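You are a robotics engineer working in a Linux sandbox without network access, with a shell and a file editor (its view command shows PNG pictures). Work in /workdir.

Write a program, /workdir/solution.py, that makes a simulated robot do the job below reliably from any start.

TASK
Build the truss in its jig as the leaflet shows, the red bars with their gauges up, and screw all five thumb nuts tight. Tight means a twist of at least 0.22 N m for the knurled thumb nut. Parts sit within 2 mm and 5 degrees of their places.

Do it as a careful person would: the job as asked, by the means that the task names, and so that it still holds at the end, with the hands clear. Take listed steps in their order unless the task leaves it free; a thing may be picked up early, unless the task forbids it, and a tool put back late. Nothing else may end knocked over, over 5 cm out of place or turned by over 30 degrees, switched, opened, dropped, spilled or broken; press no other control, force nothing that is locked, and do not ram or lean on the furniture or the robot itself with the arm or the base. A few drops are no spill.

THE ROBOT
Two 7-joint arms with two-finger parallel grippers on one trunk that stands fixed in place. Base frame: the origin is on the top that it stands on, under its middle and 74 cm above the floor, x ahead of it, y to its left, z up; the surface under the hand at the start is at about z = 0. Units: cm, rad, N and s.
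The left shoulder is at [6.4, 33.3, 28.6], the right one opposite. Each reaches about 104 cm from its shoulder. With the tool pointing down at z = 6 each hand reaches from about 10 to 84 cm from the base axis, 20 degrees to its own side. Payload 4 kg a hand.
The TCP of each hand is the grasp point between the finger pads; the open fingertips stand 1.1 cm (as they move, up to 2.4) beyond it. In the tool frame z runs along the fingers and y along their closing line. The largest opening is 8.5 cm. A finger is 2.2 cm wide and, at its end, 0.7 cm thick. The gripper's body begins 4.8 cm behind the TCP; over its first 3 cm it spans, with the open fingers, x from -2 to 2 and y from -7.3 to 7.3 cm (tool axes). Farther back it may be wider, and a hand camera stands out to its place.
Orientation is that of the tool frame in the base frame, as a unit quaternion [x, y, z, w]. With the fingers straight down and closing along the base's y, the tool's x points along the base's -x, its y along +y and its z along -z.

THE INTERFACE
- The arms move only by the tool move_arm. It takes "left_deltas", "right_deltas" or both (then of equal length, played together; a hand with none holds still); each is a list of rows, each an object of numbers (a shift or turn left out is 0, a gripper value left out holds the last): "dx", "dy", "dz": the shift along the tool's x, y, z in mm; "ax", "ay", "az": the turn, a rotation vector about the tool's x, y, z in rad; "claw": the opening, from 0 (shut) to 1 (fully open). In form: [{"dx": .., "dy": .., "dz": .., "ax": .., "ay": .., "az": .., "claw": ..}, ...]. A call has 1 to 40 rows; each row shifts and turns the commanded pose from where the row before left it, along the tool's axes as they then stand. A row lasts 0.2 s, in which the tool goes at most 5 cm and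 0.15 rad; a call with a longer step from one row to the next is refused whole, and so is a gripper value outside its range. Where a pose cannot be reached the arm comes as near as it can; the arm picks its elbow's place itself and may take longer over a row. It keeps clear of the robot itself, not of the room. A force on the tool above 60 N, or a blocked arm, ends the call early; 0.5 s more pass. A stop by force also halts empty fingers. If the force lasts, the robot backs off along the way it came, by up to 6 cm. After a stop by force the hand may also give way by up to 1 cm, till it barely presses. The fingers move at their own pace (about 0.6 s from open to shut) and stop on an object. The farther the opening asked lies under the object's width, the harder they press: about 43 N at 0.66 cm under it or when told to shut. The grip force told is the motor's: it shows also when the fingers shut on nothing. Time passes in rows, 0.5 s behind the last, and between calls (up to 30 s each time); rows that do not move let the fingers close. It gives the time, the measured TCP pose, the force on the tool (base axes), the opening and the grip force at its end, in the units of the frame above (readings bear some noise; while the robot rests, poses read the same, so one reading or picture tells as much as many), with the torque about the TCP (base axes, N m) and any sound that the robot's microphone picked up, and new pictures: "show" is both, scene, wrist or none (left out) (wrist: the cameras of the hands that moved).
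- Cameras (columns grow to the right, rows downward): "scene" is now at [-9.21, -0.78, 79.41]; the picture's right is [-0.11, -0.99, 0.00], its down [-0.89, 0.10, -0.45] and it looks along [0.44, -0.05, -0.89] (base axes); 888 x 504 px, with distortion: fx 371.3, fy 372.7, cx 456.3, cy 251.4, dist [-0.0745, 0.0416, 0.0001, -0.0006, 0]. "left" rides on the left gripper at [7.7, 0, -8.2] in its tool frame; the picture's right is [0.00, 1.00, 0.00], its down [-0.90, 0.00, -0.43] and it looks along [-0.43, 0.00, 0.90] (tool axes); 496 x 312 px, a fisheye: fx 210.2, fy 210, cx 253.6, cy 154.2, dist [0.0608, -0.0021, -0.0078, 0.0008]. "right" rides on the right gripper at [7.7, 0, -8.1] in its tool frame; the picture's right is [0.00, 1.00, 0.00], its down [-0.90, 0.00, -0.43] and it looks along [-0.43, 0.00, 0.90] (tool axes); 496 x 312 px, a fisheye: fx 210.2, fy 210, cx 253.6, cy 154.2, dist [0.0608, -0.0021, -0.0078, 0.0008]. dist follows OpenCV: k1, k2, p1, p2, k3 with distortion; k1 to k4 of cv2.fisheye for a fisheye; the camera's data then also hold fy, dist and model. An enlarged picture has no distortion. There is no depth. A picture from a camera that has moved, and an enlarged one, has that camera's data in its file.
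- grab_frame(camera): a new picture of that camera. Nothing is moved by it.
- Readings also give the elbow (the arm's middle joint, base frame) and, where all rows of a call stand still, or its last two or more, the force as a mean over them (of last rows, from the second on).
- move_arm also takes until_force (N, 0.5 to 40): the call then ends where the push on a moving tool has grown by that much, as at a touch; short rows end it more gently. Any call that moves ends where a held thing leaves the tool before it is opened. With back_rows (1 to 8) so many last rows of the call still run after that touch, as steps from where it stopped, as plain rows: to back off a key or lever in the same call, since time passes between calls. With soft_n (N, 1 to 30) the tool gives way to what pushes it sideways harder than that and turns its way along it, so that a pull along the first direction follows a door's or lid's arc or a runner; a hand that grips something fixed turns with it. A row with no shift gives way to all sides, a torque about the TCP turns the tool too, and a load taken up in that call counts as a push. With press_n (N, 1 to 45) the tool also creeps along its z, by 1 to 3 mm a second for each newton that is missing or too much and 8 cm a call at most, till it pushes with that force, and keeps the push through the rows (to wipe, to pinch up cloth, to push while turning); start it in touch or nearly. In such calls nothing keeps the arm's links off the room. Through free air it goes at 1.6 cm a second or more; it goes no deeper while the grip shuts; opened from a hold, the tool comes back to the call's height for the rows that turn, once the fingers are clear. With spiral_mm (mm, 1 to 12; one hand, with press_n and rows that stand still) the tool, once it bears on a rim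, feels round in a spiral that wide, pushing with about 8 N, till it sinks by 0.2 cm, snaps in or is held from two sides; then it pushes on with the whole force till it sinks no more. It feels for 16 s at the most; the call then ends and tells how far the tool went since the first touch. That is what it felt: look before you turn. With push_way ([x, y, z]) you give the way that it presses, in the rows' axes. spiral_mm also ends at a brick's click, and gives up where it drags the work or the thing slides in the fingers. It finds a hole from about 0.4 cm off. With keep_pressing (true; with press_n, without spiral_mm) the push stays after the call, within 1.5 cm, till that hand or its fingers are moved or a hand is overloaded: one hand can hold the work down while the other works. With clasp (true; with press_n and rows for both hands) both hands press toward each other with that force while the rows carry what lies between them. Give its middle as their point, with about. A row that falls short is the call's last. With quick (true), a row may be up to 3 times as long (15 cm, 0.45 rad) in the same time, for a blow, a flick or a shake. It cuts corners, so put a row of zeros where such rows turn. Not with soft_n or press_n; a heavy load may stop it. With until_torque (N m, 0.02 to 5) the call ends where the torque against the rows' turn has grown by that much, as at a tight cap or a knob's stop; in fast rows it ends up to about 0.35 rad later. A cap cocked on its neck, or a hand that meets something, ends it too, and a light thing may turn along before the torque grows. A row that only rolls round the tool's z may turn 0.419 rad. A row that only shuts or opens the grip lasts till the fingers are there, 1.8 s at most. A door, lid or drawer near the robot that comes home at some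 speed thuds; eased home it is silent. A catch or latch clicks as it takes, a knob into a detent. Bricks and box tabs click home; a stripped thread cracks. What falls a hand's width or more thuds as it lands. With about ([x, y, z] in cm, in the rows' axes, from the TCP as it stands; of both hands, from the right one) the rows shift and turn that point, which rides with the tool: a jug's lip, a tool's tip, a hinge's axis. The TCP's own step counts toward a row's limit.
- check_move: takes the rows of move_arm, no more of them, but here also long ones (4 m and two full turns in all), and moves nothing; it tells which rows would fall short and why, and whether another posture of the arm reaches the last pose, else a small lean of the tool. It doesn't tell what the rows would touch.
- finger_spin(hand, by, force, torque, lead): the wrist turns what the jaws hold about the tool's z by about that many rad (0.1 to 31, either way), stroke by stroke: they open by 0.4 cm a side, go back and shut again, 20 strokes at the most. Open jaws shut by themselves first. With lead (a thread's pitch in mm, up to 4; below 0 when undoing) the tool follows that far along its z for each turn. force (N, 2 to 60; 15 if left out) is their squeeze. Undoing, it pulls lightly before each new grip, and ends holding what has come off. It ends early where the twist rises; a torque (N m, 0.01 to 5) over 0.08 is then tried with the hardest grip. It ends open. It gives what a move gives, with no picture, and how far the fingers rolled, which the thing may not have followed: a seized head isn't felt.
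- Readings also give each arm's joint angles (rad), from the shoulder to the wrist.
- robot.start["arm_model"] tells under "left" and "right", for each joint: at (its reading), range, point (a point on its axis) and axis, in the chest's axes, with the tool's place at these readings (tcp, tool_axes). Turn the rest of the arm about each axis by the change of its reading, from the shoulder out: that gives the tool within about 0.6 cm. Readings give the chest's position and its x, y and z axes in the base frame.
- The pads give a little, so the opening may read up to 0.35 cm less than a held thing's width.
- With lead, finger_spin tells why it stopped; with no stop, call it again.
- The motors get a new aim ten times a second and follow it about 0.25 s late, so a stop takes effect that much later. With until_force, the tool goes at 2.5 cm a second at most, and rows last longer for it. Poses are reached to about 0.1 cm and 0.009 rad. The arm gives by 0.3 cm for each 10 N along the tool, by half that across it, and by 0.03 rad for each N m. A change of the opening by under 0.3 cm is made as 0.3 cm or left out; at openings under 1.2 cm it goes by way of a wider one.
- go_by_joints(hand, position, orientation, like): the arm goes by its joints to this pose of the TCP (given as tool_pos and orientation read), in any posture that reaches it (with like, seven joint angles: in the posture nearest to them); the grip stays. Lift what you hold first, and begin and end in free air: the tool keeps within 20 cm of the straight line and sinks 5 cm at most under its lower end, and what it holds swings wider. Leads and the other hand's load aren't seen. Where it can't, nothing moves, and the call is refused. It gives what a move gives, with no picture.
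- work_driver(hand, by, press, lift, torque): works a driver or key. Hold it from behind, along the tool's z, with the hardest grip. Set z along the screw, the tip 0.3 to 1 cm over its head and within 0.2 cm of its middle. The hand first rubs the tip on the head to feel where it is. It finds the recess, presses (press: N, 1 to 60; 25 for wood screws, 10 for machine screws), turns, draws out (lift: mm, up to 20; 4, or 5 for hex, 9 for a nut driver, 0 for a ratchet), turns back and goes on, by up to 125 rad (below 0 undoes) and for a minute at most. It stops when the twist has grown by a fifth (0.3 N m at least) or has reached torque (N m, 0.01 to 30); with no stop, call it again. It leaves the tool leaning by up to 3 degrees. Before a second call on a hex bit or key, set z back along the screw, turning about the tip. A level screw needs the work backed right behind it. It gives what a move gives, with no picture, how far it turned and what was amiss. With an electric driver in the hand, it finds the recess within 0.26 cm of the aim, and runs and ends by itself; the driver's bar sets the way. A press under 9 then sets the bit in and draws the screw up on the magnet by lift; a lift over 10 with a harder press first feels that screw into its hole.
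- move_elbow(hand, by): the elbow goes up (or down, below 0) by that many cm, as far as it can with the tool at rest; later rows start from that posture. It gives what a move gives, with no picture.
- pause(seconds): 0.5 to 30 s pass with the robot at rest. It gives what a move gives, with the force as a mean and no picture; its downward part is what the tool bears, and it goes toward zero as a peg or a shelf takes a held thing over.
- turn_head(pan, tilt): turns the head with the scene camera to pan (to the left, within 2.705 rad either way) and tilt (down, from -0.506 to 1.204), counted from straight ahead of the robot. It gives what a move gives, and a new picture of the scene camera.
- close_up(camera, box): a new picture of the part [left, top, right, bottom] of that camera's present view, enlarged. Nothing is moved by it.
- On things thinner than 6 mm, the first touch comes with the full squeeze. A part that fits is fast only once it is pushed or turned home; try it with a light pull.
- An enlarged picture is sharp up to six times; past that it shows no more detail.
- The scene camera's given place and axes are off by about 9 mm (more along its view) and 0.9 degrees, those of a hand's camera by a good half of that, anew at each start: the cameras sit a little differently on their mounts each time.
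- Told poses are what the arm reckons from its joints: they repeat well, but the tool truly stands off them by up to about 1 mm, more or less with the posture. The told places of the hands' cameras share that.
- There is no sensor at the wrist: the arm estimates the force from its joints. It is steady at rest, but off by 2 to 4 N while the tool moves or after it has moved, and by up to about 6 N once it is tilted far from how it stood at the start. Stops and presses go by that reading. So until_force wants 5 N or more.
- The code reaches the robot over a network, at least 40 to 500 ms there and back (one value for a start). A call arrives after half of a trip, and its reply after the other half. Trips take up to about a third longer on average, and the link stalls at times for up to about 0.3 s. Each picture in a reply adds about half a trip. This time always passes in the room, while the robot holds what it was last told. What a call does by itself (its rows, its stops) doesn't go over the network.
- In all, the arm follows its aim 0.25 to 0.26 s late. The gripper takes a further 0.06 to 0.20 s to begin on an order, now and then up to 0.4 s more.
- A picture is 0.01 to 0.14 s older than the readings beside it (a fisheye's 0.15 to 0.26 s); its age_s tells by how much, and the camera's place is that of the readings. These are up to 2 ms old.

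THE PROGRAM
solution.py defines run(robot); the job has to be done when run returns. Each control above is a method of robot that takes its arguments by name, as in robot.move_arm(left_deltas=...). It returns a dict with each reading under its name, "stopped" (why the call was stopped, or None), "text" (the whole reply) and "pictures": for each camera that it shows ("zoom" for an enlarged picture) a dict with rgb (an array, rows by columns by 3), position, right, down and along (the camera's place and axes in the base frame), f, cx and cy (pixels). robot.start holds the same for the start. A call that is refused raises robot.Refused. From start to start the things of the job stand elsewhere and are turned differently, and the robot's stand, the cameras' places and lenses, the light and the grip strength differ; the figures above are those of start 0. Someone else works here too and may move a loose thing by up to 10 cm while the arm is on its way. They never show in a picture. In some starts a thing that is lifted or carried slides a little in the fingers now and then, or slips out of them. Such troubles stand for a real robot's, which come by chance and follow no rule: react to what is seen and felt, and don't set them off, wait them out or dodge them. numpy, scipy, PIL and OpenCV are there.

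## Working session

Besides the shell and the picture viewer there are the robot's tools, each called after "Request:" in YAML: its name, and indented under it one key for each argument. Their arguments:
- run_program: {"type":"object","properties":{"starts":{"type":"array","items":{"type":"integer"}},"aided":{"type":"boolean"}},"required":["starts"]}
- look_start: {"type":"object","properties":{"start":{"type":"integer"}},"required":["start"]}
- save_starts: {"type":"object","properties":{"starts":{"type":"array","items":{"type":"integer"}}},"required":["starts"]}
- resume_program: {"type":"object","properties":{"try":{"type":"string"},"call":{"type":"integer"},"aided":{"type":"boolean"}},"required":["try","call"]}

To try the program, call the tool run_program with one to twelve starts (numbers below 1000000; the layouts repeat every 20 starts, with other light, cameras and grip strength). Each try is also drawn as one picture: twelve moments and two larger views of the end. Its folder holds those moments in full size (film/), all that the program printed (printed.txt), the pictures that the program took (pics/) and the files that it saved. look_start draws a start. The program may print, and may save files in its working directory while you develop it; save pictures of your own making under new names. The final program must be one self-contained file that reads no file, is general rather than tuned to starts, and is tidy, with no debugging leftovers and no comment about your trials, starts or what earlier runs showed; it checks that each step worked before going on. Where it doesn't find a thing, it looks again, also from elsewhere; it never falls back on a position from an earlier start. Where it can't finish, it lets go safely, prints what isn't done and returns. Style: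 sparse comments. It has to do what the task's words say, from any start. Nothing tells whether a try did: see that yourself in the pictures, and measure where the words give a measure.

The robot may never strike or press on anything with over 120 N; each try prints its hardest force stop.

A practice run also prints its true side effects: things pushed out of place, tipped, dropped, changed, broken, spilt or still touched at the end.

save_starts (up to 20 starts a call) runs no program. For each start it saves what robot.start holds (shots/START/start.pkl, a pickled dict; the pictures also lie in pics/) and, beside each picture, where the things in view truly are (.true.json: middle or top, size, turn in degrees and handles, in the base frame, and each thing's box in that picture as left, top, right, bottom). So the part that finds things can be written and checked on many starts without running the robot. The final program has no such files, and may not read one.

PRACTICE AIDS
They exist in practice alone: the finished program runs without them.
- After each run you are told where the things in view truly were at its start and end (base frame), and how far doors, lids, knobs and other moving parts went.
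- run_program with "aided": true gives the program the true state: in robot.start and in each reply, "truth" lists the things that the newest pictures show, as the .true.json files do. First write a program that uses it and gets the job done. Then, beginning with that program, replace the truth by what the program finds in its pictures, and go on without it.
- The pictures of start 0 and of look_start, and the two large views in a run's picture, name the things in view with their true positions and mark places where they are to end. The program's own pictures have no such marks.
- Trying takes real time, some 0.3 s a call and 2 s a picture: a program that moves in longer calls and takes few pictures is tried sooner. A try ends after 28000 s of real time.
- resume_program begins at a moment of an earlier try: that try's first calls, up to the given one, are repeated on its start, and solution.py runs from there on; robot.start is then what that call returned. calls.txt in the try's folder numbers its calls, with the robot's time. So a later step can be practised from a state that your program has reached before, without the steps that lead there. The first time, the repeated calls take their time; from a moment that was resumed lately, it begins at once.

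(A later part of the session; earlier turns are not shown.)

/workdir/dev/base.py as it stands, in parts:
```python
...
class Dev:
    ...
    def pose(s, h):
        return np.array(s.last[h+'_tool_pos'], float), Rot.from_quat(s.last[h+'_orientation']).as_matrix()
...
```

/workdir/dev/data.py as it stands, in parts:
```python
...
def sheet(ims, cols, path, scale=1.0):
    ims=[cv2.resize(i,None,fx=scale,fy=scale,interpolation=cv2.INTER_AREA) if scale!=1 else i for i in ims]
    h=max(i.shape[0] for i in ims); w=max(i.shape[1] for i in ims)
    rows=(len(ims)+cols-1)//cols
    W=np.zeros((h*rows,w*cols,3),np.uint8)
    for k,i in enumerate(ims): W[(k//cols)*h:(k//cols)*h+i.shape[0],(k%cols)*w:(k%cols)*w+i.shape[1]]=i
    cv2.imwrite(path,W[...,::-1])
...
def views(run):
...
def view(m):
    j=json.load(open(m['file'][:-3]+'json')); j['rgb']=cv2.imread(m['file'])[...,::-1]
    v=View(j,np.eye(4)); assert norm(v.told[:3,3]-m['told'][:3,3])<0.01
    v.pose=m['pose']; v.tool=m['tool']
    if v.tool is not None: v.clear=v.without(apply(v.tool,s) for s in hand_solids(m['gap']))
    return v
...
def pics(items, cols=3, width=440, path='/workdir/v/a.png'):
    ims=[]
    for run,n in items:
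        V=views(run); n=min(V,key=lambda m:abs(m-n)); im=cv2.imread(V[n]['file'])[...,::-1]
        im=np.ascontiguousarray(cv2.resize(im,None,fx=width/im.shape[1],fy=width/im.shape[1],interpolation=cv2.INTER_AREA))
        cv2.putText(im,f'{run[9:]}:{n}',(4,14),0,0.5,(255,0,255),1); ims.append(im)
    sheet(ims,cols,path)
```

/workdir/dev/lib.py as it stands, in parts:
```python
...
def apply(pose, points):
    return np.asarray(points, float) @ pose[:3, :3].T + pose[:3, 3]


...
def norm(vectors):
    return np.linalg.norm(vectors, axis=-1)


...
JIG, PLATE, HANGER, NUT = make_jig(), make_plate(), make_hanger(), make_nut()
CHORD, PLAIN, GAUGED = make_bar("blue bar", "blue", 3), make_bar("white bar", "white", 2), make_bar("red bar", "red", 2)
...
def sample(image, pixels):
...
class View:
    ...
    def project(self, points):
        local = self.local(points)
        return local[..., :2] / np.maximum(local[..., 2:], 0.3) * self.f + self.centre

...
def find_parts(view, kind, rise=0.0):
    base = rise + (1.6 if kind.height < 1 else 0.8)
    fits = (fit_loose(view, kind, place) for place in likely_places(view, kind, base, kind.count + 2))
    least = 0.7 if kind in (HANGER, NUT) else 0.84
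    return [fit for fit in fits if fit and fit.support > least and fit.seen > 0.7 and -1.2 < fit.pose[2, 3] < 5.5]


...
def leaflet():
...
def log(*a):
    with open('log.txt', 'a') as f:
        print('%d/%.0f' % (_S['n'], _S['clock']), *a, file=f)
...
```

Request:
run_program:
  starts: [101,102,106,109,114]
  aided: true

```text
start 101: the program ran to its end; ended at 739 s after 445 calls; force stops 0; side effects: none; picture: runs/015_start101/film.png
truly, at the start (base frame, cm): truss jig middle [29.9, 10.8, 1.3], turned 19.0 degrees; gusset plate middle [43.7, 48.3, 2.2], turned -92.0 degrees; gusset plate middle [43.2, 37.4, 2.2], turned 87.0 degrees; gusset plate middle [36.4, 51.9, 2.2], turned -15.0 degrees; gusset plate middle [35.0, 42.8, 2.2], turned 26.0 degrees; gusset plate middle [24.4, 49.7, 2.2], turned -114.0 degrees; chord bar middle [42.5, -9.3, 2.1], turned 0.0 degrees; chord bar middle [42.5, -19.5, 2.1], turned 0.0 degrees; chord bar middle [42.5, -26.3, 2.1], turned 0.0 degrees; plain bar middle [42.5, -16.1, 2.1], turned 0.0 degrees; plain bar middle [42.5, -29.7, 2.1], turned 0.0 degrees; gauged bar middle [42.5, -12.7, 2.1], turned 0.0 degrees; gauged bar middle [42.5, -22.9, 2.1], turned 0.0 degrees; load hanger middle [26.6, 40.5, 1.9], turned -92.0 degrees; knurled thumb nut middle [31.1, -16.5, 1.6], turned 36.0 degrees; knurled thumb nut middle [29.9, -25.4, 1.6], turned -69.0 degrees
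truly, at the end (base frame, cm): truss jig middle [29.9, 10.8, 1.3], turned 19.0 degrees; gusset plate middle [43.6, 10.9, 2.8], turned -161.0 degrees; gusset plate middle [19.1, 2.4, 2.8], turned -161.0 degrees; gusset plate middle [13.1, 16.1, 2.8], turned -12.0 degrees; gusset plate middle [31.4, 6.7, 2.8], turned -41.0 degrees; gusset plate middle [18.2, 52.1, 1.4], turned -44.0 degrees; chord bar middle [42.1, -3.8, 0.6], turned -167.0 degrees; chord bar middle [39.1, -14.7, 2.1], turned -165.0 degrees; chord bar middle [42.5, -26.3, 2.1], turned 0.0 degrees; plain bar middle [29.4, 15.9, 2.0], turned 41.0 degrees; plain bar middle [39.3, 16.5, 1.7], turned 45.0 degrees; gauged bar middle [27.5, 4.1, 1.7], turned -60.0 degrees; gauged bar middle [42.6, -25.4, 2.6], turned -140.0 degrees; load hanger middle [17.9, 7.3, 1.7], turned 88.0 degrees; knurled thumb nut middle [34.1, 27.6, 0.8], turned -178.0 degrees; knurled thumb nut middle [32.1, -27.0, 1.6], turned -70.0 degrees
Not done: 2 x gusset plate not in its place, 3 x blue bar not in its place, 2 x white bar not in its place, 2 x red bar not in its place, 1 x load hanger not in its place, 5 x thumb nut not in its place.

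start 102: the program ran to its end; ended at 937 s after 484 calls; force stops 0; side effects: none; picture: runs/015_start102/film.png
truly, at the start (base frame, cm): truss jig middle [31.0, 8.5, 1.3], turned -90.0 degrees; gusset plate middle [37.9, 44.7, 2.2], turned -85.0 degrees; gusset plate middle [38.7, 36.3, 2.2], turned -85.0 degrees; gusset plate middle [29.4, 43.9, 2.2], turned -85.0 degrees; gusset plate middle [30.2, 35.5, 2.2], turned -85.0 degrees; gusset plate middle [20.6, 44.6, 2.2], turned 139.0 degrees; chord bar middle [37.6, -15.9, 2.1], turned 0.0 degrees; chord bar middle [37.6, -26.1, 2.1], turned 0.0 degrees; chord bar middle [37.5, -32.9, 2.1], turned 0.0 degrees; plain bar middle [37.6, -22.7, 2.1], turned 0.0 degrees; plain bar middle [37.5, -36.3, 2.1], turned 0.0 degrees; gauged bar middle [37.6, -19.3, 2.1], turned 0.0 degrees; gauged bar middle [37.5, -29.5, 2.1], turned 0.0 degrees; load hanger middle [21.9, 34.7, 1.9], turned -85.0 degrees; knurled thumb nut middle [26.3, -14.3, 1.6], turned -177.0 degrees; knurled thumb nut middle [26.6, -26.0, 1.6], turned -90.0 degrees
truly, at the end (base frame, cm): truss jig middle [31.0, 8.5, 1.3], turned -90.0 degrees; gusset plate middle [32.8, 5.4, 3.2], turned 105.0 degrees; gusset plate middle [32.3, 36.2, 2.2], turned -83.0 degrees; gusset plate middle [25.9, 34.0, 2.9], turned -107.0 degrees; gusset plate middle [26.6, 21.5, 2.8], turned -30.0 degrees; gusset plate middle [20.6, 44.6, 2.2], turned 139.0 degrees; chord bar middle [30.8, 4.0, 2.0], turned -63.0 degrees; chord bar middle [35.5, -29.0, 2.0], turned 40.0 degrees; chord bar middle [37.5, -33.0, 2.1], turned 0.0 degrees; plain bar middle [34.7, -24.1, 2.3], turned 22.0 degrees; plain bar middle [32.4, 10.7, 2.5],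 turned -135.0 degrees; gauged bar middle [28.3, 12.8, 2.0], turned -139.0 degrees; gauged bar middle [24.0, 15.6, 1.9], turned 36.0 degrees; load hanger middle [22.1, 34.8, 2.4], turned -86.0 degrees; knurled thumb nut middle [20.5, 22.9, 2.2], turned 118.0 degrees; knurled thumb nut middle [29.1, 15.0, 2.8], turned -94.0 degrees
Not done: 4 x gusset plate not in its place, 3 x blue bar not in its place, 2 x white bar not in its place, 2 x red bar not in its place, 1 x load hanger not in its place, 5 x thumb nut not in its place.

start 106: the program ran to its end; ended at 886 s after 476 calls; force stops 0; side effects: none; picture: runs/015_start106/film.png
truly, at the start (base frame, cm): truss jig middle [27.5, 9.7, 1.3], turned 162.0 degrees; gusset plate middle [37.2, 41.6, 2.2], turned 65.0 degrees; gusset plate middle [38.5, 34.3, 2.2], turned -90.0 degrees; gusset plate middle [29.2, 46.3, 2.2], turned -124.0 degrees; gusset plate middle [28.9, 31.4, 2.2], turned -80.0 degrees; gusset plate middle [21.5, 42.7, 2.2], turned -90.0 degrees; chord bar middle [37.5, -14.3, 2.1], turned 0.0 degrees; chord bar middle [37.5, -24.5, 2.1], turned 0.0 degrees; chord bar middle [37.5, -31.3, 2.1], turned 0.0 degrees; plain bar middle [37.5, -21.1, 2.1], turned 0.0 degrees; plain bar middle [37.5, -34.7, 2.1], turned 0.0 degrees; gauged bar middle [37.5, -17.7, 2.1], turned 0.0 degrees; gauged bar middle [37.5, -27.9, 2.1], turned 0.0 degrees; load hanger middle [21.7, 34.3, 1.9], turned -90.0 degrees; knurled thumb nut middle [24.5, -12.7, 1.6], turned 115.0 degrees; knurled thumb nut middle [26.5, -24.5, 1.6], turned -90.0 degrees
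truly, at the end (base frame, cm): truss jig middle [27.5, 9.7, 1.3], turned 162.0 degrees; gusset plate middle [28.3, 4.9, 3.7], turned -62.0 degrees; gusset plate middle [23.9, 17.6, 2.8], turned 155.0 degrees; gusset plate middle [29.2, 46.3, 2.2], turned -124.0 degrees; gusset plate middle [26.8, 9.4, 3.0], turned -152.0 degrees; gusset plate middle [21.5, 42.7, 2.2], turned -90.0 degrees; chord bar middle [37.1, 8.8, 1.7], turned -74.0 degrees; chord bar middle [42.3, -26.2, 1.7], turned -11.0 degrees; chord bar middle [37.5, -31.4, 2.1], turned 1.0 degrees; plain bar middle [18.0, 21.7, 1.9], turned 165.0 degrees; plain bar middle [36.7, -35.5, 1.6], turned -54.0 degrees; gauged bar middle [22.3, 21.4, 1.7], turned -16.0 degrees; gauged bar middle [37.3, -31.6, 3.3], turned 1.0 degrees; load hanger middle [8.0, 15.2, 0.3], turned -14.0 degrees; knurled thumb nut middle [10.8, 10.7, 2.2], turned 19.0 degrees; knurled thumb nut middle [24.2, -25.0, 1.6], turned -102.0 degrees
Not done: 5 x gusset plate not in its place, 3 x blue bar not in its place, 2 x white bar not in its place, 2 x red bar not in its place, 1 x load hanger not in its place, 5 x thumb nut not in its place.

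start 109: the program ran to its end; ended at 718 s after 452 calls; force stops 0; side effects: none; picture: runs/015_start109/film.png
truly, at the start (base frame, cm): truss jig middle [30.9, 5.7, 1.3], turned 172.0 degrees; gusset plate middle [43.4, 39.9, 2.2], turned -87.0 degrees; gusset plate middle [43.8, 31.6, 2.2], turned -87.0 degrees; gusset plate middle [33.8, 40.3, 2.2], turned 166.0 degrees; gusset plate middle [35.3, 31.2, 2.2], turned -87.0 degrees; gusset plate middle [23.1, 41.0, 2.2], turned 48.0 degrees; chord bar middle [42.5, -19.3, 2.1], turned 0.0 degrees; chord bar middle [42.5, -29.5, 2.1], turned 0.0 degrees; chord bar middle [42.5, -36.3, 2.1], turned 0.0 degrees; plain bar middle [42.5, -26.1, 2.1], turned 0.0 degrees; plain bar middle [42.5, -39.7, 2.1], turned 0.0 degrees; gauged bar middle [42.5, -22.7, 2.1], turned 0.0 degrees; gauged bar middle [42.5, -32.9, 2.1], turned 0.0 degrees; load hanger middle [27.0, 30.8, 1.9], turned -87.0 degrees; knurled thumb nut middle [31.9, -19.4, 1.6], turned 50.0 degrees; knurled thumb nut middle [31.5, -29.5, 1.6], turned -90.0 degrees
truly, at the end (base frame, cm): truss jig middle [30.9, 5.7, 1.3], turned 172.0 degrees; gusset plate middle [35.3, 23.7, 1.4], turned 156.0 degrees; gusset plate middle [39.2, 18.3, 1.4], turned -176.0 degrees; gusset plate middle [44.8, 2.7, 3.8], turned -56.0 degrees; gusset plate middle [40.4, 7.5, 3.1], turned -124.0 degrees; gusset plate middle [23.1, 41.0, 2.2], turned 48.0 degrees; chord bar middle [39.1, -9.6, 0.3], turned -168.0 degrees; chord bar middle [42.4, -29.9, 2.6], turned 39.0 degrees; chord bar middle [42.5, -36.3, 2.1], turned 0.0 degrees; plain bar middle [29.2, 13.6, 1.9], turned 75.0 degrees; plain bar middle [18.1, 5.2, 2.0], turned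 72.0 degrees; gauged bar middle [42.8, -28.8, 2.1], turned 6.0 degrees; gauged bar middle [20.3, 19.4, 1.5], turned 114.0 degrees; load hanger middle [11.6, 10.9, 0.3], turned 129.0 degrees; knurled thumb nut middle [38.6, -0.9, 3.3], turned 22.0 degrees; knurled thumb nut middle [47.3, 2.7, 2.2], turned 6.0 degrees
Not done: 5 x gusset plate not in its place, 3 x blue bar not in its place, 2 x white bar not in its place, 2 x red bar not in its place, 1 x load hanger not in its place, 5 x thumb nut not in its place.

start 114: the program ran to its end; ended at 826 s after 448 calls; force stops 0; side effects: none; picture: runs/015_start114/film.png
truly, at the start (base frame, cm): truss jig middle [26.5, 13.8, 1.3], turned -87.0 degrees; gusset plate middle [37.6, 49.8, 2.2], turned -86.0 degrees; gusset plate middle [38.2, 41.4, 2.2], turned -86.0 degrees; gusset plate middle [29.1, 49.2, 2.2], turned -86.0 degrees; gusset plate middle [29.7, 40.8, 2.2], turned -86.0 degrees; gusset plate middle [20.7, 48.7, 2.2], turned -86.0 degrees; chord bar middle [37.1, -9.8, 2.1], turned 2.0 degrees; chord bar middle [37.4, -19.9, 2.1], turned 2.0 degrees; chord bar middle [37.7, -26.7, 2.1], turned 2.0 degrees; plain bar middle [37.3, -16.6, 2.1], turned 2.0 degrees; plain bar middle [37.8, -30.1, 2.1], turned 2.0 degrees; gauged bar middle [37.2, -13.2, 2.1], turned 2.0 degrees; gauged bar middle [37.5, -23.3, 2.1], turned 2.0 degrees; load hanger middle [21.4, 40.3, 1.9], turned -86.0 degrees; knurled thumb nut middle [22.2, -8.8, 1.6], turned 19.0 degrees; knurled thumb nut middle [26.3, -19.0, 1.6], turned -142.0 degrees
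truly, at the end (base frame, cm): truss jig middle [26.5, 13.8, 1.3], turned -87.0 degrees; gusset plate middle [37.6, 49.8, 2.2], turned -86.0 degrees; gusset plate middle [31.8, 27.8, 2.8], turned 155.0 degrees; gusset plate middle [39.8, 27.1, 1.4], turned 167.0 degrees; gusset plate middle [39.9, 10.1, 2.0], turned 151.0 degrees; gusset plate middle [20.7, 48.7, 2.2], turned -86.0 degrees; chord bar middle [22.4, 17.3, 2.1], turned 100.0 degrees; chord bar middle [27.9, -8.6, 1.1], turned 117.0 degrees; chord bar middle [37.7, -26.7, 2.1], turned 2.0 degrees; plain bar middle [25.8, 16.7, 1.7], turned -57.0 degrees; plain bar middle [21.5, 5.9, 2.3], turned 66.0 degrees; gauged bar middle [39.0, 5.3, 1.4], turned 48.0 degrees; gauged bar middle [21.2, 9.4, 2.0], turned 7.0 degrees; load hanger middle [35.1, 16.7, 1.7], turned 131.0 degrees; knurled thumb nut middle [44.5, 11.6, 0.8], turned -89.0 degrees; knurled thumb nut middle [26.6, 5.8, 2.2], turned 30.0 degrees
Not done: 5 x gusset plate not in its place, 3 x blue bar not in its place, 2 x white bar not in its place, 2 x red bar not in its place, 1 x load hanger not in its place, 5 x thumb nut not in its place.
```

```bash
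cd /workdir; sed -n '/reverse/,/toss/p' runs/015_start101/log.txt | grep -E "seat|grip|stop|check|TROUB|offered|set down|REFUS" | cut -c1-250; for s in 102 106 109 114; do echo == $s; sed -n '/reverse/,/toss/p' runs/015_start$s/log.txt | grep -E "seat|TROUB|offered|set down|REFUS" | cut -c1-110; done
```

```text
44/84 seat 0 reverse
50/107   grip left 4.39 39.4 [-0.033  0.004 -0.045] [1.2, 0.1, -2.3] [0.298, 0.672, 0.597, 2.11, -0.712, 0.569, 0.346]
58/125   grip right 5.08 33.2 [-0.016 -0.103 -0.006] [-4.6, -0.8, 1.3] [0.182, 0.848, 0.199, 2.093, -1.485, 1.676, 1.731]
69/149    offered 0.98 1.0 [ 0.061  0.065 -0.014] [ 0.012 -0.011 -0.002] [0.197, 0.731, 0.208, 2.227, -1.576, 1.541, 2.733] [-0.614, 0.829, -0.637, 2.176, -1.192, 1.035, 0.979]
72/154   grip left 4.39 32.1 [-0.016  0.048 -0.002] [-0.7, 3.4, -0.7] [-0.492, 0.883, -0.686, 2.189, -1.347, 0.932, 1.075]
79/173    stop stopped in row 13 (left hand): touch []
79/173    set down [40.39  21.95   1.394] 0.0
87/184   grip left 4.39 32.1 [ 0.019 -0.007  0.01 ] [1.1, -1.6, -0.4] [0.244, 0.586, -0.086, 2.129, 0.113, 0.431, 0.293]
104/212   grip left 4.39 31.8 [-0.02   0.035 -0.057] [0.2, -1.7, -1.4] [-0.236, 0.538, 0.126, 2.313, -0.223, 0.304, 0.11]
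121/240   grip left 4.39 31.2 [0.067 0.015 0.006] [0.6, -1.3, -1.1] [-0.264, 0.653, 0.175, 1.99, -0.209, 0.515, 0.101]
132/257 seat 5 reverse
138/267   grip left 0.89 40.1 [ 0.007 -0.022 -0.225] [1.7, -1.3, 4.9] [0.949, 0.843, 0.108, 1.482, -0.113, 0.826, -0.799]
140/267    check: right hand would fall short: row 4, 5 (row 4: the arm would meet the other arm; short by 12.5 cm and 0.279 rad; no clear posture reaches the last pose from here)
142/267    check: right hand would fall short: row 4, 5 (row 4: the arm would meet the other arm; short by 12.3 cm and 0.262 rad; no clear posture reaches the last pose from here)
144/267    check: right hand would fall short: row 3, 4, 5 (row 3: the arm would meet the other arm; short by 2.2 cm and 0.052 rad; no clear posture reaches the last pose from here; it does with the tool turned by [-0.14, 0.332, 0.367] rad about the 
146/267    check: right hand would fall short: row 4, 5 (row 4: the arm would meet the other arm; short by 11.1 cm and 0.209 rad; no clear posture reaches the last pose from here)
148/267    check: right hand would fall short: row 4, 5 (row 4: the arm would meet the other arm; short by 11.0 cm and 0.628 rad; no clear posture reaches the last pose from here; it does with the tool turned by [-0.436, -0.105, -0.262] rad about the
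150/267    check: right hand would fall short: row 4, 5 (row 4: joint 7 at its end (1 is at the shoulder); short by 9.3 cm and 0.541 rad; no clear posture reaches the last pose from here)
152/267    check: right hand would fall short: row 4, 5 (row 4: the arm would meet the other arm; short by 11.0 cm and 0.628 rad; no clear posture reaches the last pose from here; it does with the tool turned by [-0.436, -0.105, -0.262] rad about the
154/267    check: right hand would fall short: row 4, 5 (row 4: joint 7 at its end (1 is at the shoulder); short by 9.3 cm and 0.541 rad; no clear posture reaches the last pose from here)
156/267    check: right hand would fall short: row 3, 4, 5 (row 3: the arm would meet the other arm; short by 1.2 cm and 0.035 rad; no clear posture reaches the last pose from here)
158/267    check: right hand would fall short: row 4, 5 (row 4: the arm would meet the other arm; short by 9.4 cm and 0.262 rad; no clear posture reaches the last pose from here)
160/267    check: right hand would fall short: row 4, 5 (row 4: the arm would meet the other arm; short by 9.4 cm and 0.262 rad; no clear posture reaches the last pose from here)
162/267    check: right hand would fall short: row 3, 4, 5 (row 3: the arm would meet the other arm; short by 1.2 cm and 0.035 rad; no clear posture reaches the last pose from here)
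162/267 TROUBLE no plan
165/283    stop stopped in row 11 (left hand): touch []
165/283    set down [40.935  4.689  1.671] 0.01
167/285 seat 10 reverse
173/294   grip left 0.89 40.0 [ 0.073 -0.025 -0.268] [1.6, 0.5, 4.3] [0.918, 0.946, 0.106, 1.237, -0.105, 0.962, -0.798]
175/294    check: right hand would fall short: row 6, 7, 8, 9 (row 6: the arm would meet the other arm; short by 5.8 cm and 0.244 rad; no clear posture reaches the last pose from here)
177/294    check: right hand would fall short: row 8, 9 (row 8: the arm would meet the other arm; short by 2.7 cm and 0.192 rad; no clear posture reaches the last pose from here)
179/294    check: right hand would fall short: row 6, 7, 8, 9 (row 6: the arm would meet the other arm; short by 5.8 cm and 0.244 rad; no clear posture reaches the last pose from here)
181/294    check: right hand would fall short: row 8, 9 (row 8: the arm would meet the other arm; short by 2.7 cm and 0.192 rad; no clear posture reaches the last pose from here)
183/294    check: right hand would fall short: row 6, 7, 8, 9 (row 6: the arm would meet the other arm; short by 3.9 cm and 0.157 rad; no clear posture reaches the last pose from here)
185/294    check: right hand would fall short: row 9 (row 9: the arm would meet the other arm; short by 2.3 cm and 0.0 rad; no clear posture reaches the last pose from here; it does with the tool turned by [0.524, 0.0, 0.0] rad about the base axes)
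187/294    check: right hand would fall short: row 6, 7, 8, 9 (row 6: the arm would meet the other arm; short by 4.4 cm and 0.157 rad; no clear posture reaches the last pose from here; it does with the tool turned by [0.454, 0.0, -0.244] rad about th
189/294    check: right hand would fall short: row 8, 9 (row 8: the arm would meet the other arm; short by 2.3 cm and 0.157 rad; no clear posture reaches the last pose from here)
189/294 TROUBLE no plan
192/307    stop stopped in row 12 (left hand): touch []
192/307    set down [24.882 -0.758  1.687] 0.0
194/310 seat 13 reverse
200/320   grip left 2.64 39.0 [ 0.076 -0.026 -0.024] [3.9, -1.0, -1.4] [1.005, 0.881, -0.168, 1.428, 0.168, 0.846, -0.182]
202/320    check: right hand would fall short: row 6, 7, 8 (row 6: the arm would meet the other arm; short by 4.8 cm and 0.175 rad; no clear posture reaches the last pose from here; it does with the tool turned by [-0.227, 0.052, 0.14] rad about the 
204/320    check: right hand would fall short: row 5, 6, 7, 8 (row 5: the arm would meet the other arm; short by 1.4 cm and 0.035 rad; no clear posture reaches the last pose from here; it does with the tool turned by [-0.105, 0.175, 0.489] rad about 
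206/320    check: right hand would fall short: row 6, 7, 8 (row 6: the arm would meet the other arm; short by 5.1 cm and 0.227 rad; no clear posture reaches the last pose from here; it does with the tool turned by [-0.244, 0.0, 0.07] rad about the ba
208/320    check: right hand would fall short: row 5, 6, 7, 8 (row 5: the arm would meet the other arm; short by 3.1 cm and 0.105 rad; no clear posture reaches the last pose from here; it does with the tool turned by [0.07, 0.087, 0.244] rad about th
208/320 TROUBLE no plan
211/332    stop stopped in row 12 (left hand): touch []
211/332    set down [40.4   21.96   1.506] 0.0
213/335 seat 3 toss
== 102
47/92 seat 0 reverse
72/156    offered 0.94 1.0 [-0.014  0.074 -0.138] [ 0.003 -0.017  0.007] [-0.33, 0.815, -0.52, 2.208, -1.478, 
82/181    set down [38.234 -5.094  1.314] 0.0
109/235 TROUBLE the fingers did not close on a gusset plate
111/238 seat 5 reverse
137/291    offered 0.83 1.0 [ 0.084 -0.12   0.018] [-0.002  0.006 -0.005] [0.37, 0.346, 0.009, 2.358, -1.457, 
147/313    set down [21.707 -0.153  1.684] 0.0
173/363 TROUBLE not seated 5
173/363 seat 10 reverse
195/373 TROUBLE no plan
198/387    set down [21.74  -0.003  1.718] 0.0
200/390 seat 13 reverse
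226/447    offered 0.86 1.0 [-0.045  0.173  0.11 ] [ 0.012 -0.    -0.   ] [-0.225, 0.677, -0.408, 2.293, -1.61
236/470    set down [38.28  -5.13   1.346] 0.0
238/473 seat 3 toss
== 106
44/81 seat 0 reverse
78/108 TROUBLE no plan
81/125    set down [38.224 -1.406  1.534] 0.01
83/128 seat 5 reverse
109/180    offered 0.83 1.0 [-0.135 -0.041  0.043] [-0.002  0.01   0.005] [3.046, -0.38, 2.473, 2.445, 0.82, -
119/204    set down [38.389 15.873  1.682] 0.0
150/268 TROUBLE not seated 5
150/268 seat 10 reverse
175/325    offered 0.84 1.0 [ 0.01   0.056 -0.197] [-0.    -0.032  0.001] [-0.138, 0.846, -0.197, 2.173, -1.54
185/351    set down [22.161 21.     1.679] 0.0
187/354 seat 13 reverse
212/403    offered 0.91 1.0 [ 0.09   0.09  -0.012] [ 0.003 -0.003  0.   ] [0.054, 0.625, -0.028, 2.307, -1.634
222/428    set down [12.41   6.741  1.546] 0.0
224/430 seat 3 toss
== 109
44/67 seat 0 reverse
53/88 TROUBLE the left arm stopped: stopped in row 12 (left hand): the held thing left the tool; the commanded
53/88 seat 5 reverse
79/138    offered 0.78 1.0 [ 0.093 -0.052  0.009] [-0.002  0.    -0.002] [3.056, -0.375, 2.485, 2.445, 0.831, 
89/158    set down [40.676 13.481  1.657] 0.01
118/198 TROUBLE the blue bar is not in the fingers as it was
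121/202    set down [40.821 13.704  1.89 ] 0.01
123/204 seat 10 reverse
149/249    offered 0.83 1.0 [-0.057 -0.175 -0.069] [ 0.002  0.022 -0.006] [2.302, -1.641, 1.667, 2.208, -0.066
159/270    set down [23.908 16.122  1.676] 0.0
161/272 seat 13 reverse
184/311 TROUBLE the left arm stopped: stopped in row 23 (left hand): the held thing left the tool; the command
186/313 seat 3 toss
== 114
44/79 seat 0 reverse
74/104 TROUBLE no plan
77/118    set down [33.228 27.748  1.38 ] 0.0
79/121 seat 5 reverse
105/170    offered 0.84 1.0 [-0.019 -0.006  0.061] [0.    0.018 0.007] [0.902, 0.398, 0.691, 2.377, -1.491, 1.
115/193    set down [17.58   4.662  1.671] 0.0
143/242 TROUBLE not seated 5
143/242 seat 10 reverse
165/287 TROUBLE the left arm stopped: stopped in row 13 (left hand): the held thing left the tool; the command
165/287 seat 13 reverse
186/329 TROUBLE the left arm stopped: stopped in row 18 (left hand): the held thing left the tool; the command
186/329 seat 3 toss
```

```bash
cd /workdir/dev && export OMP_NUM_THREADS=1 && cat >> data.py <<'E'
import re
def nums(s): return [float(x) for x in re.findall(r'-?\d+\.?\d*(?:e-?\d+)?',s)]
def tosses():
    out=[]
    for d in sorted(glob.glob('/workdir/runs/015_start*')):
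        for l in open(d+'/log.txt'):
            w=l.split(); n=int(w[0].split('/')[0])
            if w[1]=='seat' and w[-1]=='toss': out.append([d.split('/')[-1],leaflet()[int(w[2])].kind,[],None])
            if w[1]=='tossed': out[-1][2].append(n); out[-1][3]=np.array(nums(l)[-3:])
    return [o for o in out if o[2]]
E
python3 -c "
from data import *
T=tosses(); print(len(T))
S=[t for t in T if t[1] in (PLATE,NUT)]
pics([(t[0],t[2][1]) for t in S][:28],7,200)
"
```

```text
59
```

View /workdir/v/a.png

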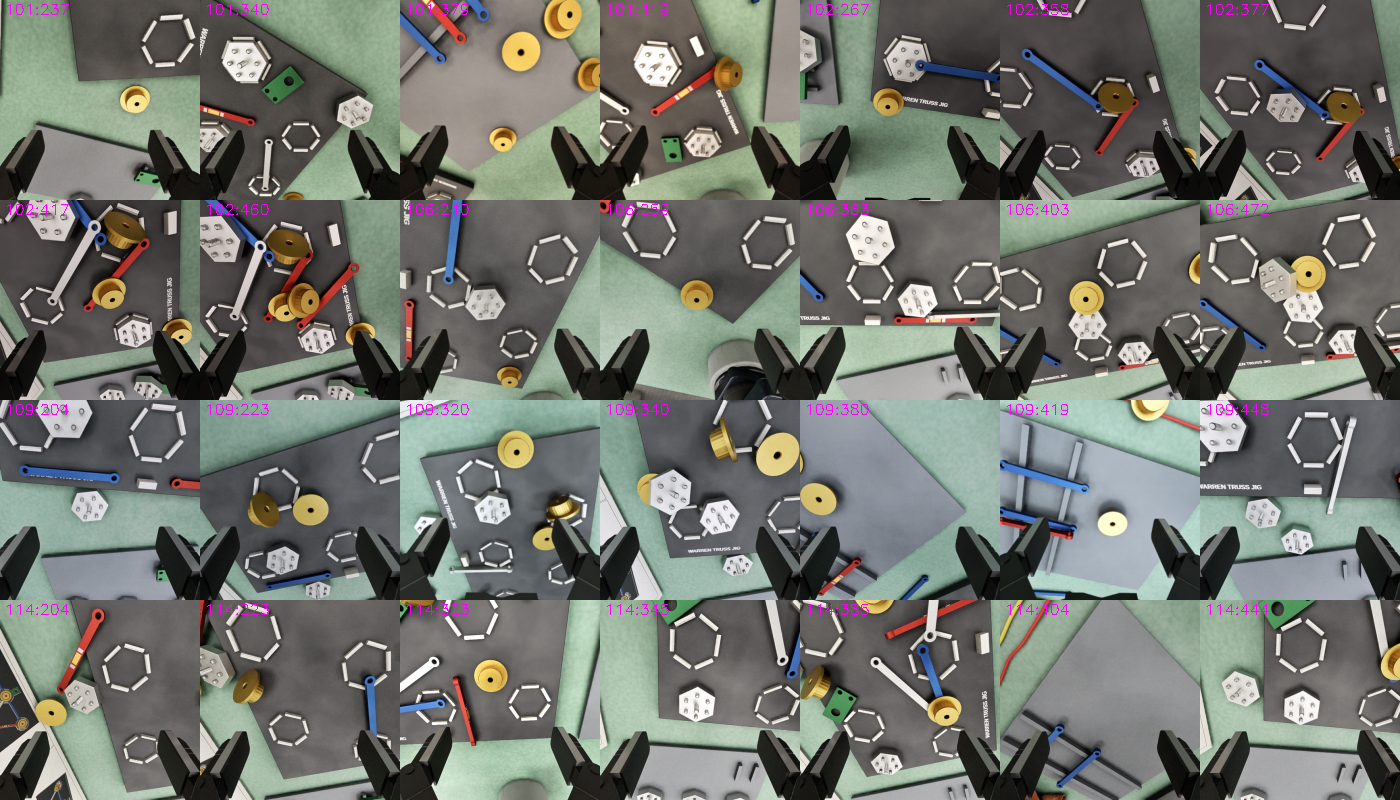

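```bash
cd /workdir/dev && export OMP_NUM_THREADS=1 && python3 - <<'E'
from data import *
ims=[]
for run in ('014_start37','014_start41','014_start49','014_start50'):
    V=views(run)
    for l in open(f'../runs/{run}/log.txt'):
        w=l.split(); n=int(w[0].split('/')[0])
        if w[1]=='seat': k=int(w[2])
        if w[1]=='level' and k==10:
            v=view(V[n]); p=nums(l)[-3:]; f=[f for f in find_parts(v,GAUGED) if norm(f.pose[:2,3]-p[:2])<1][0]
            xs,ys=np.meshgrid(np.arange(-3,3,0.01),np.arange(-.6,.6,0.01))
            im=sample(v.rgb,v.project(apply(f.pose,np.dstack([xs,ys,0*xs+.6])))).astype(np.uint8); im[:10,::50]=255; ims.append(im)
sheet(ims,2,'../v/a.png')
E
```

```text
(no output)
```

View /workdir/v/a.png

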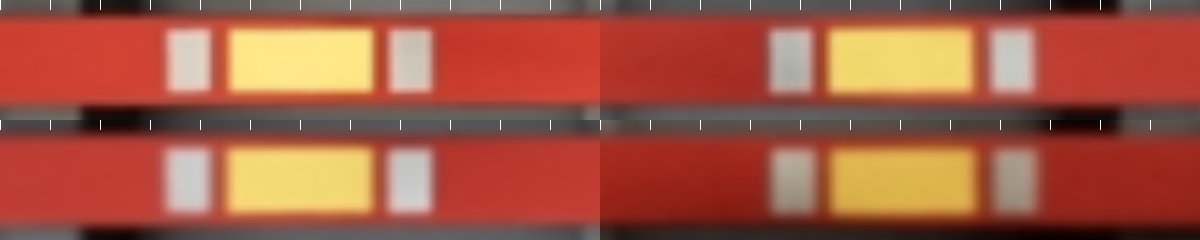

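```bash
cd /workdir && wc -l src/*.py && cat src/a_geom.py && cat dev/mk.sh && cat dev/ed.py
```

```text
  252 src/a_geom.py
  325 src/b_vision.py
  149 src/c_arm.py
  760 src/d_job.py
 1486 total
"""Builds the truss in its jig: plates, blue, white and red bars, hanger, thumb nuts.

Lengths are in cm. Poses are 4x4 matrices. A part's frame has its origin in the
middle of its underside; the jig's lies on the table under the hanger's nest.
"""
from collections import Counter
from contextlib import suppress
from dataclasses import dataclass, replace
from itertools import product, takewhile

import cv2
import numpy as np
from scipy.optimize import least_squares
from scipy.spatial.transform import Rotation

PI = np.pi


# ---------------------------------------------------------------- poses

def shift(x=0.0, y=0.0, z=0.0):
    pose = np.eye(4)
    pose[:3, 3] = x, y, z
    return pose


def turn(x=0.0, y=0.0, z=0.0):
    pose = np.eye(4)
    pose[:3, :3] = cv2.Rodrigues(np.array([x, y, z], float))[0]
    return pose


def inv(pose):
    return np.linalg.inv(pose)


def apply(pose, points):
    return np.asarray(points, float) @ pose[:3, :3].T + pose[:3, 3]


def rotvec(pose):
    return Rotation.from_matrix(pose[:3, :3]).as_rotvec()


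def norm(vectors):
    return np.linalg.norm(vectors, axis=-1)


def wrap(angle):
    return (angle + PI) % (2 * PI) - PI


def tilt(pose):
    return np.arccos(np.clip(pose[2, 2], -1, 1))


def heading(pose):
    return np.arctan2(pose[1, 0] - pose[0, 1], pose[0, 0] + pose[1, 1])


def levelled(pose):
    return shift(*pose[:3, 3]) @ turn(z=heading(pose))


def apart(a, b):
    return norm(a[:2, 3] - b[:2, 3])


def askew(a, b):
    return norm(rotvec(inv(a) @ b))


DOWN = turn(x=PI)


# ---------------------------------------------------------------- shapes

def ring(radius, count, x=0.0, y=0.0):
    angles = np.arange(count) * 2 * PI / count
    return np.c_[x + radius * np.cos(angles), y + radius * np.sin(angles)]


def rectangle(x0, x1, y0, y1):
    return np.array([[x0, y0], [x1, y0], [x1, y1], [x0, y1]], float)


def prism(outline, z0, z1):
    return np.array([[x, y, z] for z in (z0, z1) for x, y in outline])


def line_edge(a, b, z, count, room):
    """Edge samples: point, direction (the face lies to its left), room to the next edge."""
    a, b = np.array(a, float), np.array(b, float)
    along = (b - a) / norm(b - a)
    return np.array([[*(a + (b - a) * (i + 1) / (count + 1)), z, *along, 0, room] for i in range(count)])


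def polygon_edge(outline, z, count, room):
    return np.vstack([line_edge(a, b, z, count, room) for a, b in zip(outline, np.roll(outline, -1, 0))])


def arc_edge(x, y, z, radius, count, room, start=0.0, sweep=2 * PI):
    angles = start + (np.arange(count) + 0.5) * sweep / count
    way = np.sign(sweep)
    return np.array([[x + radius * c, y + radius * s, z, -way * s, way * c, 0, room]
                     for c, s in zip(np.cos(angles), np.sin(angles))])


def hole_edge(x, y, z, radius, count, room):
    return arc_edge(x, y, z, radius, count, room, sweep=-2 * PI)


def moved_edges(pose, edges):
    return np.c_[apply(pose, edges[:, :3]), edges[:, 3:6] @ pose[:3, :3].T, edges[:, 6]]


@dataclass(eq=False)
class Kind:
    name: str
    colour: str
    count: int
    outline: np.ndarray
    face: float             # height of the face that the outline bounds
    height: float
    edges: np.ndarray
    solids: list            # convex pieces
    symmetry: int
    width: float = 0.0      # between the fingers
    floor: float = 0.0      # how low the fingertips go on it

    def like(self, pose, other):
        """The pose, turned by the part's symmetry to be most like the other."""
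        angle, step = heading(inv(pose) @ other), 2 * PI / self.symmetry
        return pose @ turn(z=angle if self is NUT else round(angle / step) * step)


NODE_PITCH, BOARD_TOP, PLATE_TOP, BAR_TOP, STUD_TOP = 13.0, 1.4, 2.6, 3.2, 4.1
NODES = NODE_PITCH * np.array([[-1, 0], [0, 0], [1, 0], [-0.5, 0.75 ** 0.5], [0.5, 0.75 ** 0.5]])
PINS = ring(1.5, 6)
KNOB, FLANGE = 1.4, 2.1


def make_jig():
    board = rectangle(-17, 17, -6.6, 15.4)
    rail = np.vstack([line_edge((-1.11, 2.675), (1.11, 2.675), 1.9, 4, 1.0),
                      line_edge((1.11, 2.255), (-1.11, 2.255), 1.75, 2, 0.16),
                      line_edge((1.11, 2.675), (1.11, 2.41), 1.9, 1, 0.3),
                      line_edge((-1.11, 2.41), (-1.11, 2.675), 1.9, 1, 0.3)])
    edges = [moved_edges(shift(*node) @ turn(z=k * PI / 3), rail) for node in NODES for k in range(6)]
    edges += [polygon_edge(rectangle(-1, 1, -5.64, -4.84)[::-1], PLATE_TOP, 3, 0.6),
              polygon_edge(board, BOARD_TOP, 16, 4.0)]
    return Kind("jig", "black", 1, board, BOARD_TOP, PLATE_TOP, np.vstack(edges), [prism(board, 0, BOARD_TOP)], 2)


def make_plate():
    outline = ring(2.505, 6)
    edges = [polygon_edge(outline, 1.2, 10, 2.0), arc_edge(0, 0, 2.7, 0.185, 10, 0.15)]
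    solids = [prism(outline, 0, 1.2), prism(ring(0.27, 8), 1.2, 2.7)]
    solids += [prism(ring(0.23, 6, *pin), 1.2, 1.75) for pin in PINS]
    return Kind("gusset plate", "white", 5, outline, 1.2, 2.7, np.vstack(edges), solids, 6, 4.4, 0.62)


def make_bar(name, colour, count):
    outline = rectangle(-5.55, 5.55, -0.44, 0.44)
    edges = [line_edge((-4.7, -0.44), (4.7, -0.44), 0.6, 14, 1.5),
             arc_edge(5, 0, 0.6, 0.6, 12, 1.5, -2.0, 4.0), hole_edge(5, 0, 0.6, 0.31, 12, 0.29)]
    edges = np.vstack(edges + [moved_edges(turn(z=PI), e) for e in edges])
    solids = [prism(piece, 0, 0.6) for piece in (rectangle(-5, 5, -0.44, 0.44), ring(0.6, 16, -5), ring(0.6, 16, 5))]
    return Kind(name, colour, count, outline, 0.6, 0.6, edges, solids, 2, 0.9, -0.25)


def make_hanger():
    outline = rectangle(-2.44, 2.44, -1.33, 1.33)
    edges = [polygon_edge(outline, 0.6, 10, 2.0), hole_edge(-1.05, 0, 0.6, 0.61, 16, 0.7)]
    edges += [hole_edge(1.97, y, 0.6, 0.29, 10, 0.3) for y in (-0.75, 0.75)]
    return Kind("load hanger", "green", 1, outline, 0.6, 0.6, np.vstack(edges), [prism(outline, 0, 0.6)], 1, 2.66, 0.08)


def make_nut():
    outline = ring(FLANGE, 24)
    edges = [arc_edge(0, 0, 0.33, FLANGE, 40, 2.0), arc_edge(0, 0, 1.6, 1.37, 24, 0.2),
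             hole_edge(0, 0, 1.6, 0.32, 16, 0.8)]
    solids = [prism(outline, 0, 0.33), prism(ring(KNOB, 16), 0.33, 1.6)]
    return Kind("thumb nut", "yellow", 5, outline, 0.33, 1.6, np.vstack(edges), solids, 16, 2.7, 0.55)


JIG, PLATE, HANGER, NUT = make_jig(), make_plate(), make_hanger(), make_nut()
CHORD, PLAIN, GAUGED = make_bar("blue bar", "blue", 3), make_bar("white bar", "white", 2), make_bar("red bar", "red", 2)
# In its nest a plate's far edges melt into the rails, so there its pins help to place it.
NESTED = replace(PLATE, edges=np.vstack([PLATE.edges] + [hole_edge(*pin, 1.2, 0.23, 8, 0.18) for pin in PINS]))
BARS = (CHORD, PLAIN, GAUGED)
KINDS = (PLATE, *BARS, HANGER, NUT)


# ---------------------------------------------------------------- the hand

OPENING = 8.5


def fingertip(gap):
    """How far the fingertips stand beyond the TCP."""
    return np.sqrt(5.7 ** 2 - (gap / 2 - 0.55) ** 2) - 3.3


HAND_CORNERS = np.array([[x, side * y, z] for side in (1, -1) for x, y, z in
                         [(10, 2.3, -7.5), (9, 4.5, -14), (2, 6.8, -5), (-2, 6.8, -5), (-4, 3, -14), (4, 3, -30)]])


@dataclass(eq=False)
class Grasp:
    pose: np.ndarray        # of the tool in the part's frame
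    width: float
    cost: float
    direct: bool = False    # the part can go to its seat in this grip
    underhand: bool = False


def grasps(kind):
    """Grasps from the part's top, upright or leaning about the closing line."""
    count = {PLATE: 6, NUT: 12}.get(kind, 2)
    spots = (0.0, -2.3, 2.3, -3.4, 3.4) if kind in BARS else (-0.3 if kind is HANGER else 0.0,)
    for x, lean, k in product(spots, np.arange(-6, 7) * 0.085, range(count)):
        tips = shift(x, 0, kind.floor + 1.1 * abs(np.sin(lean))) @ turn(z=2 * PI * k / count)
        yield Grasp(tips @ DOWN @ turn(y=lean) @ shift(z=-fingertip(kind.width)), kind.width,
                    2.5 * abs(lean) + 0.4 * (lean != 0) + 0.8 * abs(x - spots[0]),
                    direct=abs(x) < 3 and not (lean and kind is NUT))


def underhand_grasps(kind):
    """Grasps from a part's side or underside that leave room for the other hand to take it from the top."""
    if kind in BARS:
        leans = np.arange(-2, 3) * 0.17
        frames = [(shift(x, 0, 0.3) @ turn(x=roll) @ turn(z=spin), 0.6 if roll else 0.9, 0.4)
                  for x, roll, spin in product((-3.4, -2.3, 2.3, 3.4), (-PI / 2, 0, PI / 2), (0, PI))]
    else:
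        count, leans = {PLATE: 6, NUT: 24}.get(kind, 2), np.arange(-9, 10) * 0.17
        frames = [(shift(z=kind.face / 2) @ turn(z=PI / 2 + 2 * PI * k / count), np.ptp(kind.outline[:, 0]), 0.55)
                  for k in range(count)]
    for (frame, width, depth), lean in product(frames, leans):
        pose = frame @ turn(y=lean) @ shift(z=depth - fingertip(width))
        if pose[2, 0] < 0.6:
            yield Grasp(pose, width, 1.5 * abs(lean) + 0.1 * abs(frame[0, 3]), underhand=True)


def hand_solids(gap):
    y, tip = gap / 2, fingertip(gap)
    finger = [prism(rectangle(-1.15, 1.15, y, y + 0.8), tip - 3.9, tip),
              np.vstack([prism(rectangle(-0.8, 0.8, y + 0.5, y + 1.4), tip - 3, tip - 1.6),
                         prism(rectangle(-1.5, 1.5, y + 0.45, y + 2.5), tip - 5.5, tip - 3.9)]),
              np.vstack([prism(rectangle(-2, 2, y + 0.45, y + 2.5), tip - 5.5, tip - 3.9),
                         prism(rectangle(-2, 2, 0.7, 7.3), -10, -9)])]
    return finger + [solid * [1, -1, 1] for solid in finger] + [prism(rectangle(-2.1, 2.1, -4, 4), -7, -4.8)]
#!/bin/bash
# mk.sh [final] [extra file]
cd /workdir
cat src/[a-z]_*.py dev/spy.py > dev/lib.py
if [ "$1" = final ]; then cat src/[a-z]_*.py | grep -v '#DEV$' > solution.py; elif [ -n "$1" ]; then cat dev/lib.py $2 > solution.py; fi
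python3 -m py_compile solution.py dev/lib.py
import re
class Src:
    def __init__(s,p): s.p='/workdir/src/'+p; s.t=open(s.p).read()
    def rep(s,a,b):
        assert s.t.count(a)==1,(s.t.count(a),a); s.t=s.t.replace(a,b); s.save()
    def fn(s,name,new):
        """replace a def (method or function) by new text"""
        m=re.search(r'^( *)def '+name+r'\(.*?\n(?=\n+(?:\1| {0,3})\S|\Z)',s.t,re.S|re.M); assert m,name
        new=new.strip('\n')
        s.t=s.t[:m.start()]+(new+'\n'+s.t[m.end():] if new else s.t[m.end():].lstrip('\n')); s.save()
    def save(s): open(s.p,'w').write(s.t)
G,V,A,J=(Src(p) for p in ('a_geom.py','b_vision.py','c_arm.py','d_job.py'))
```

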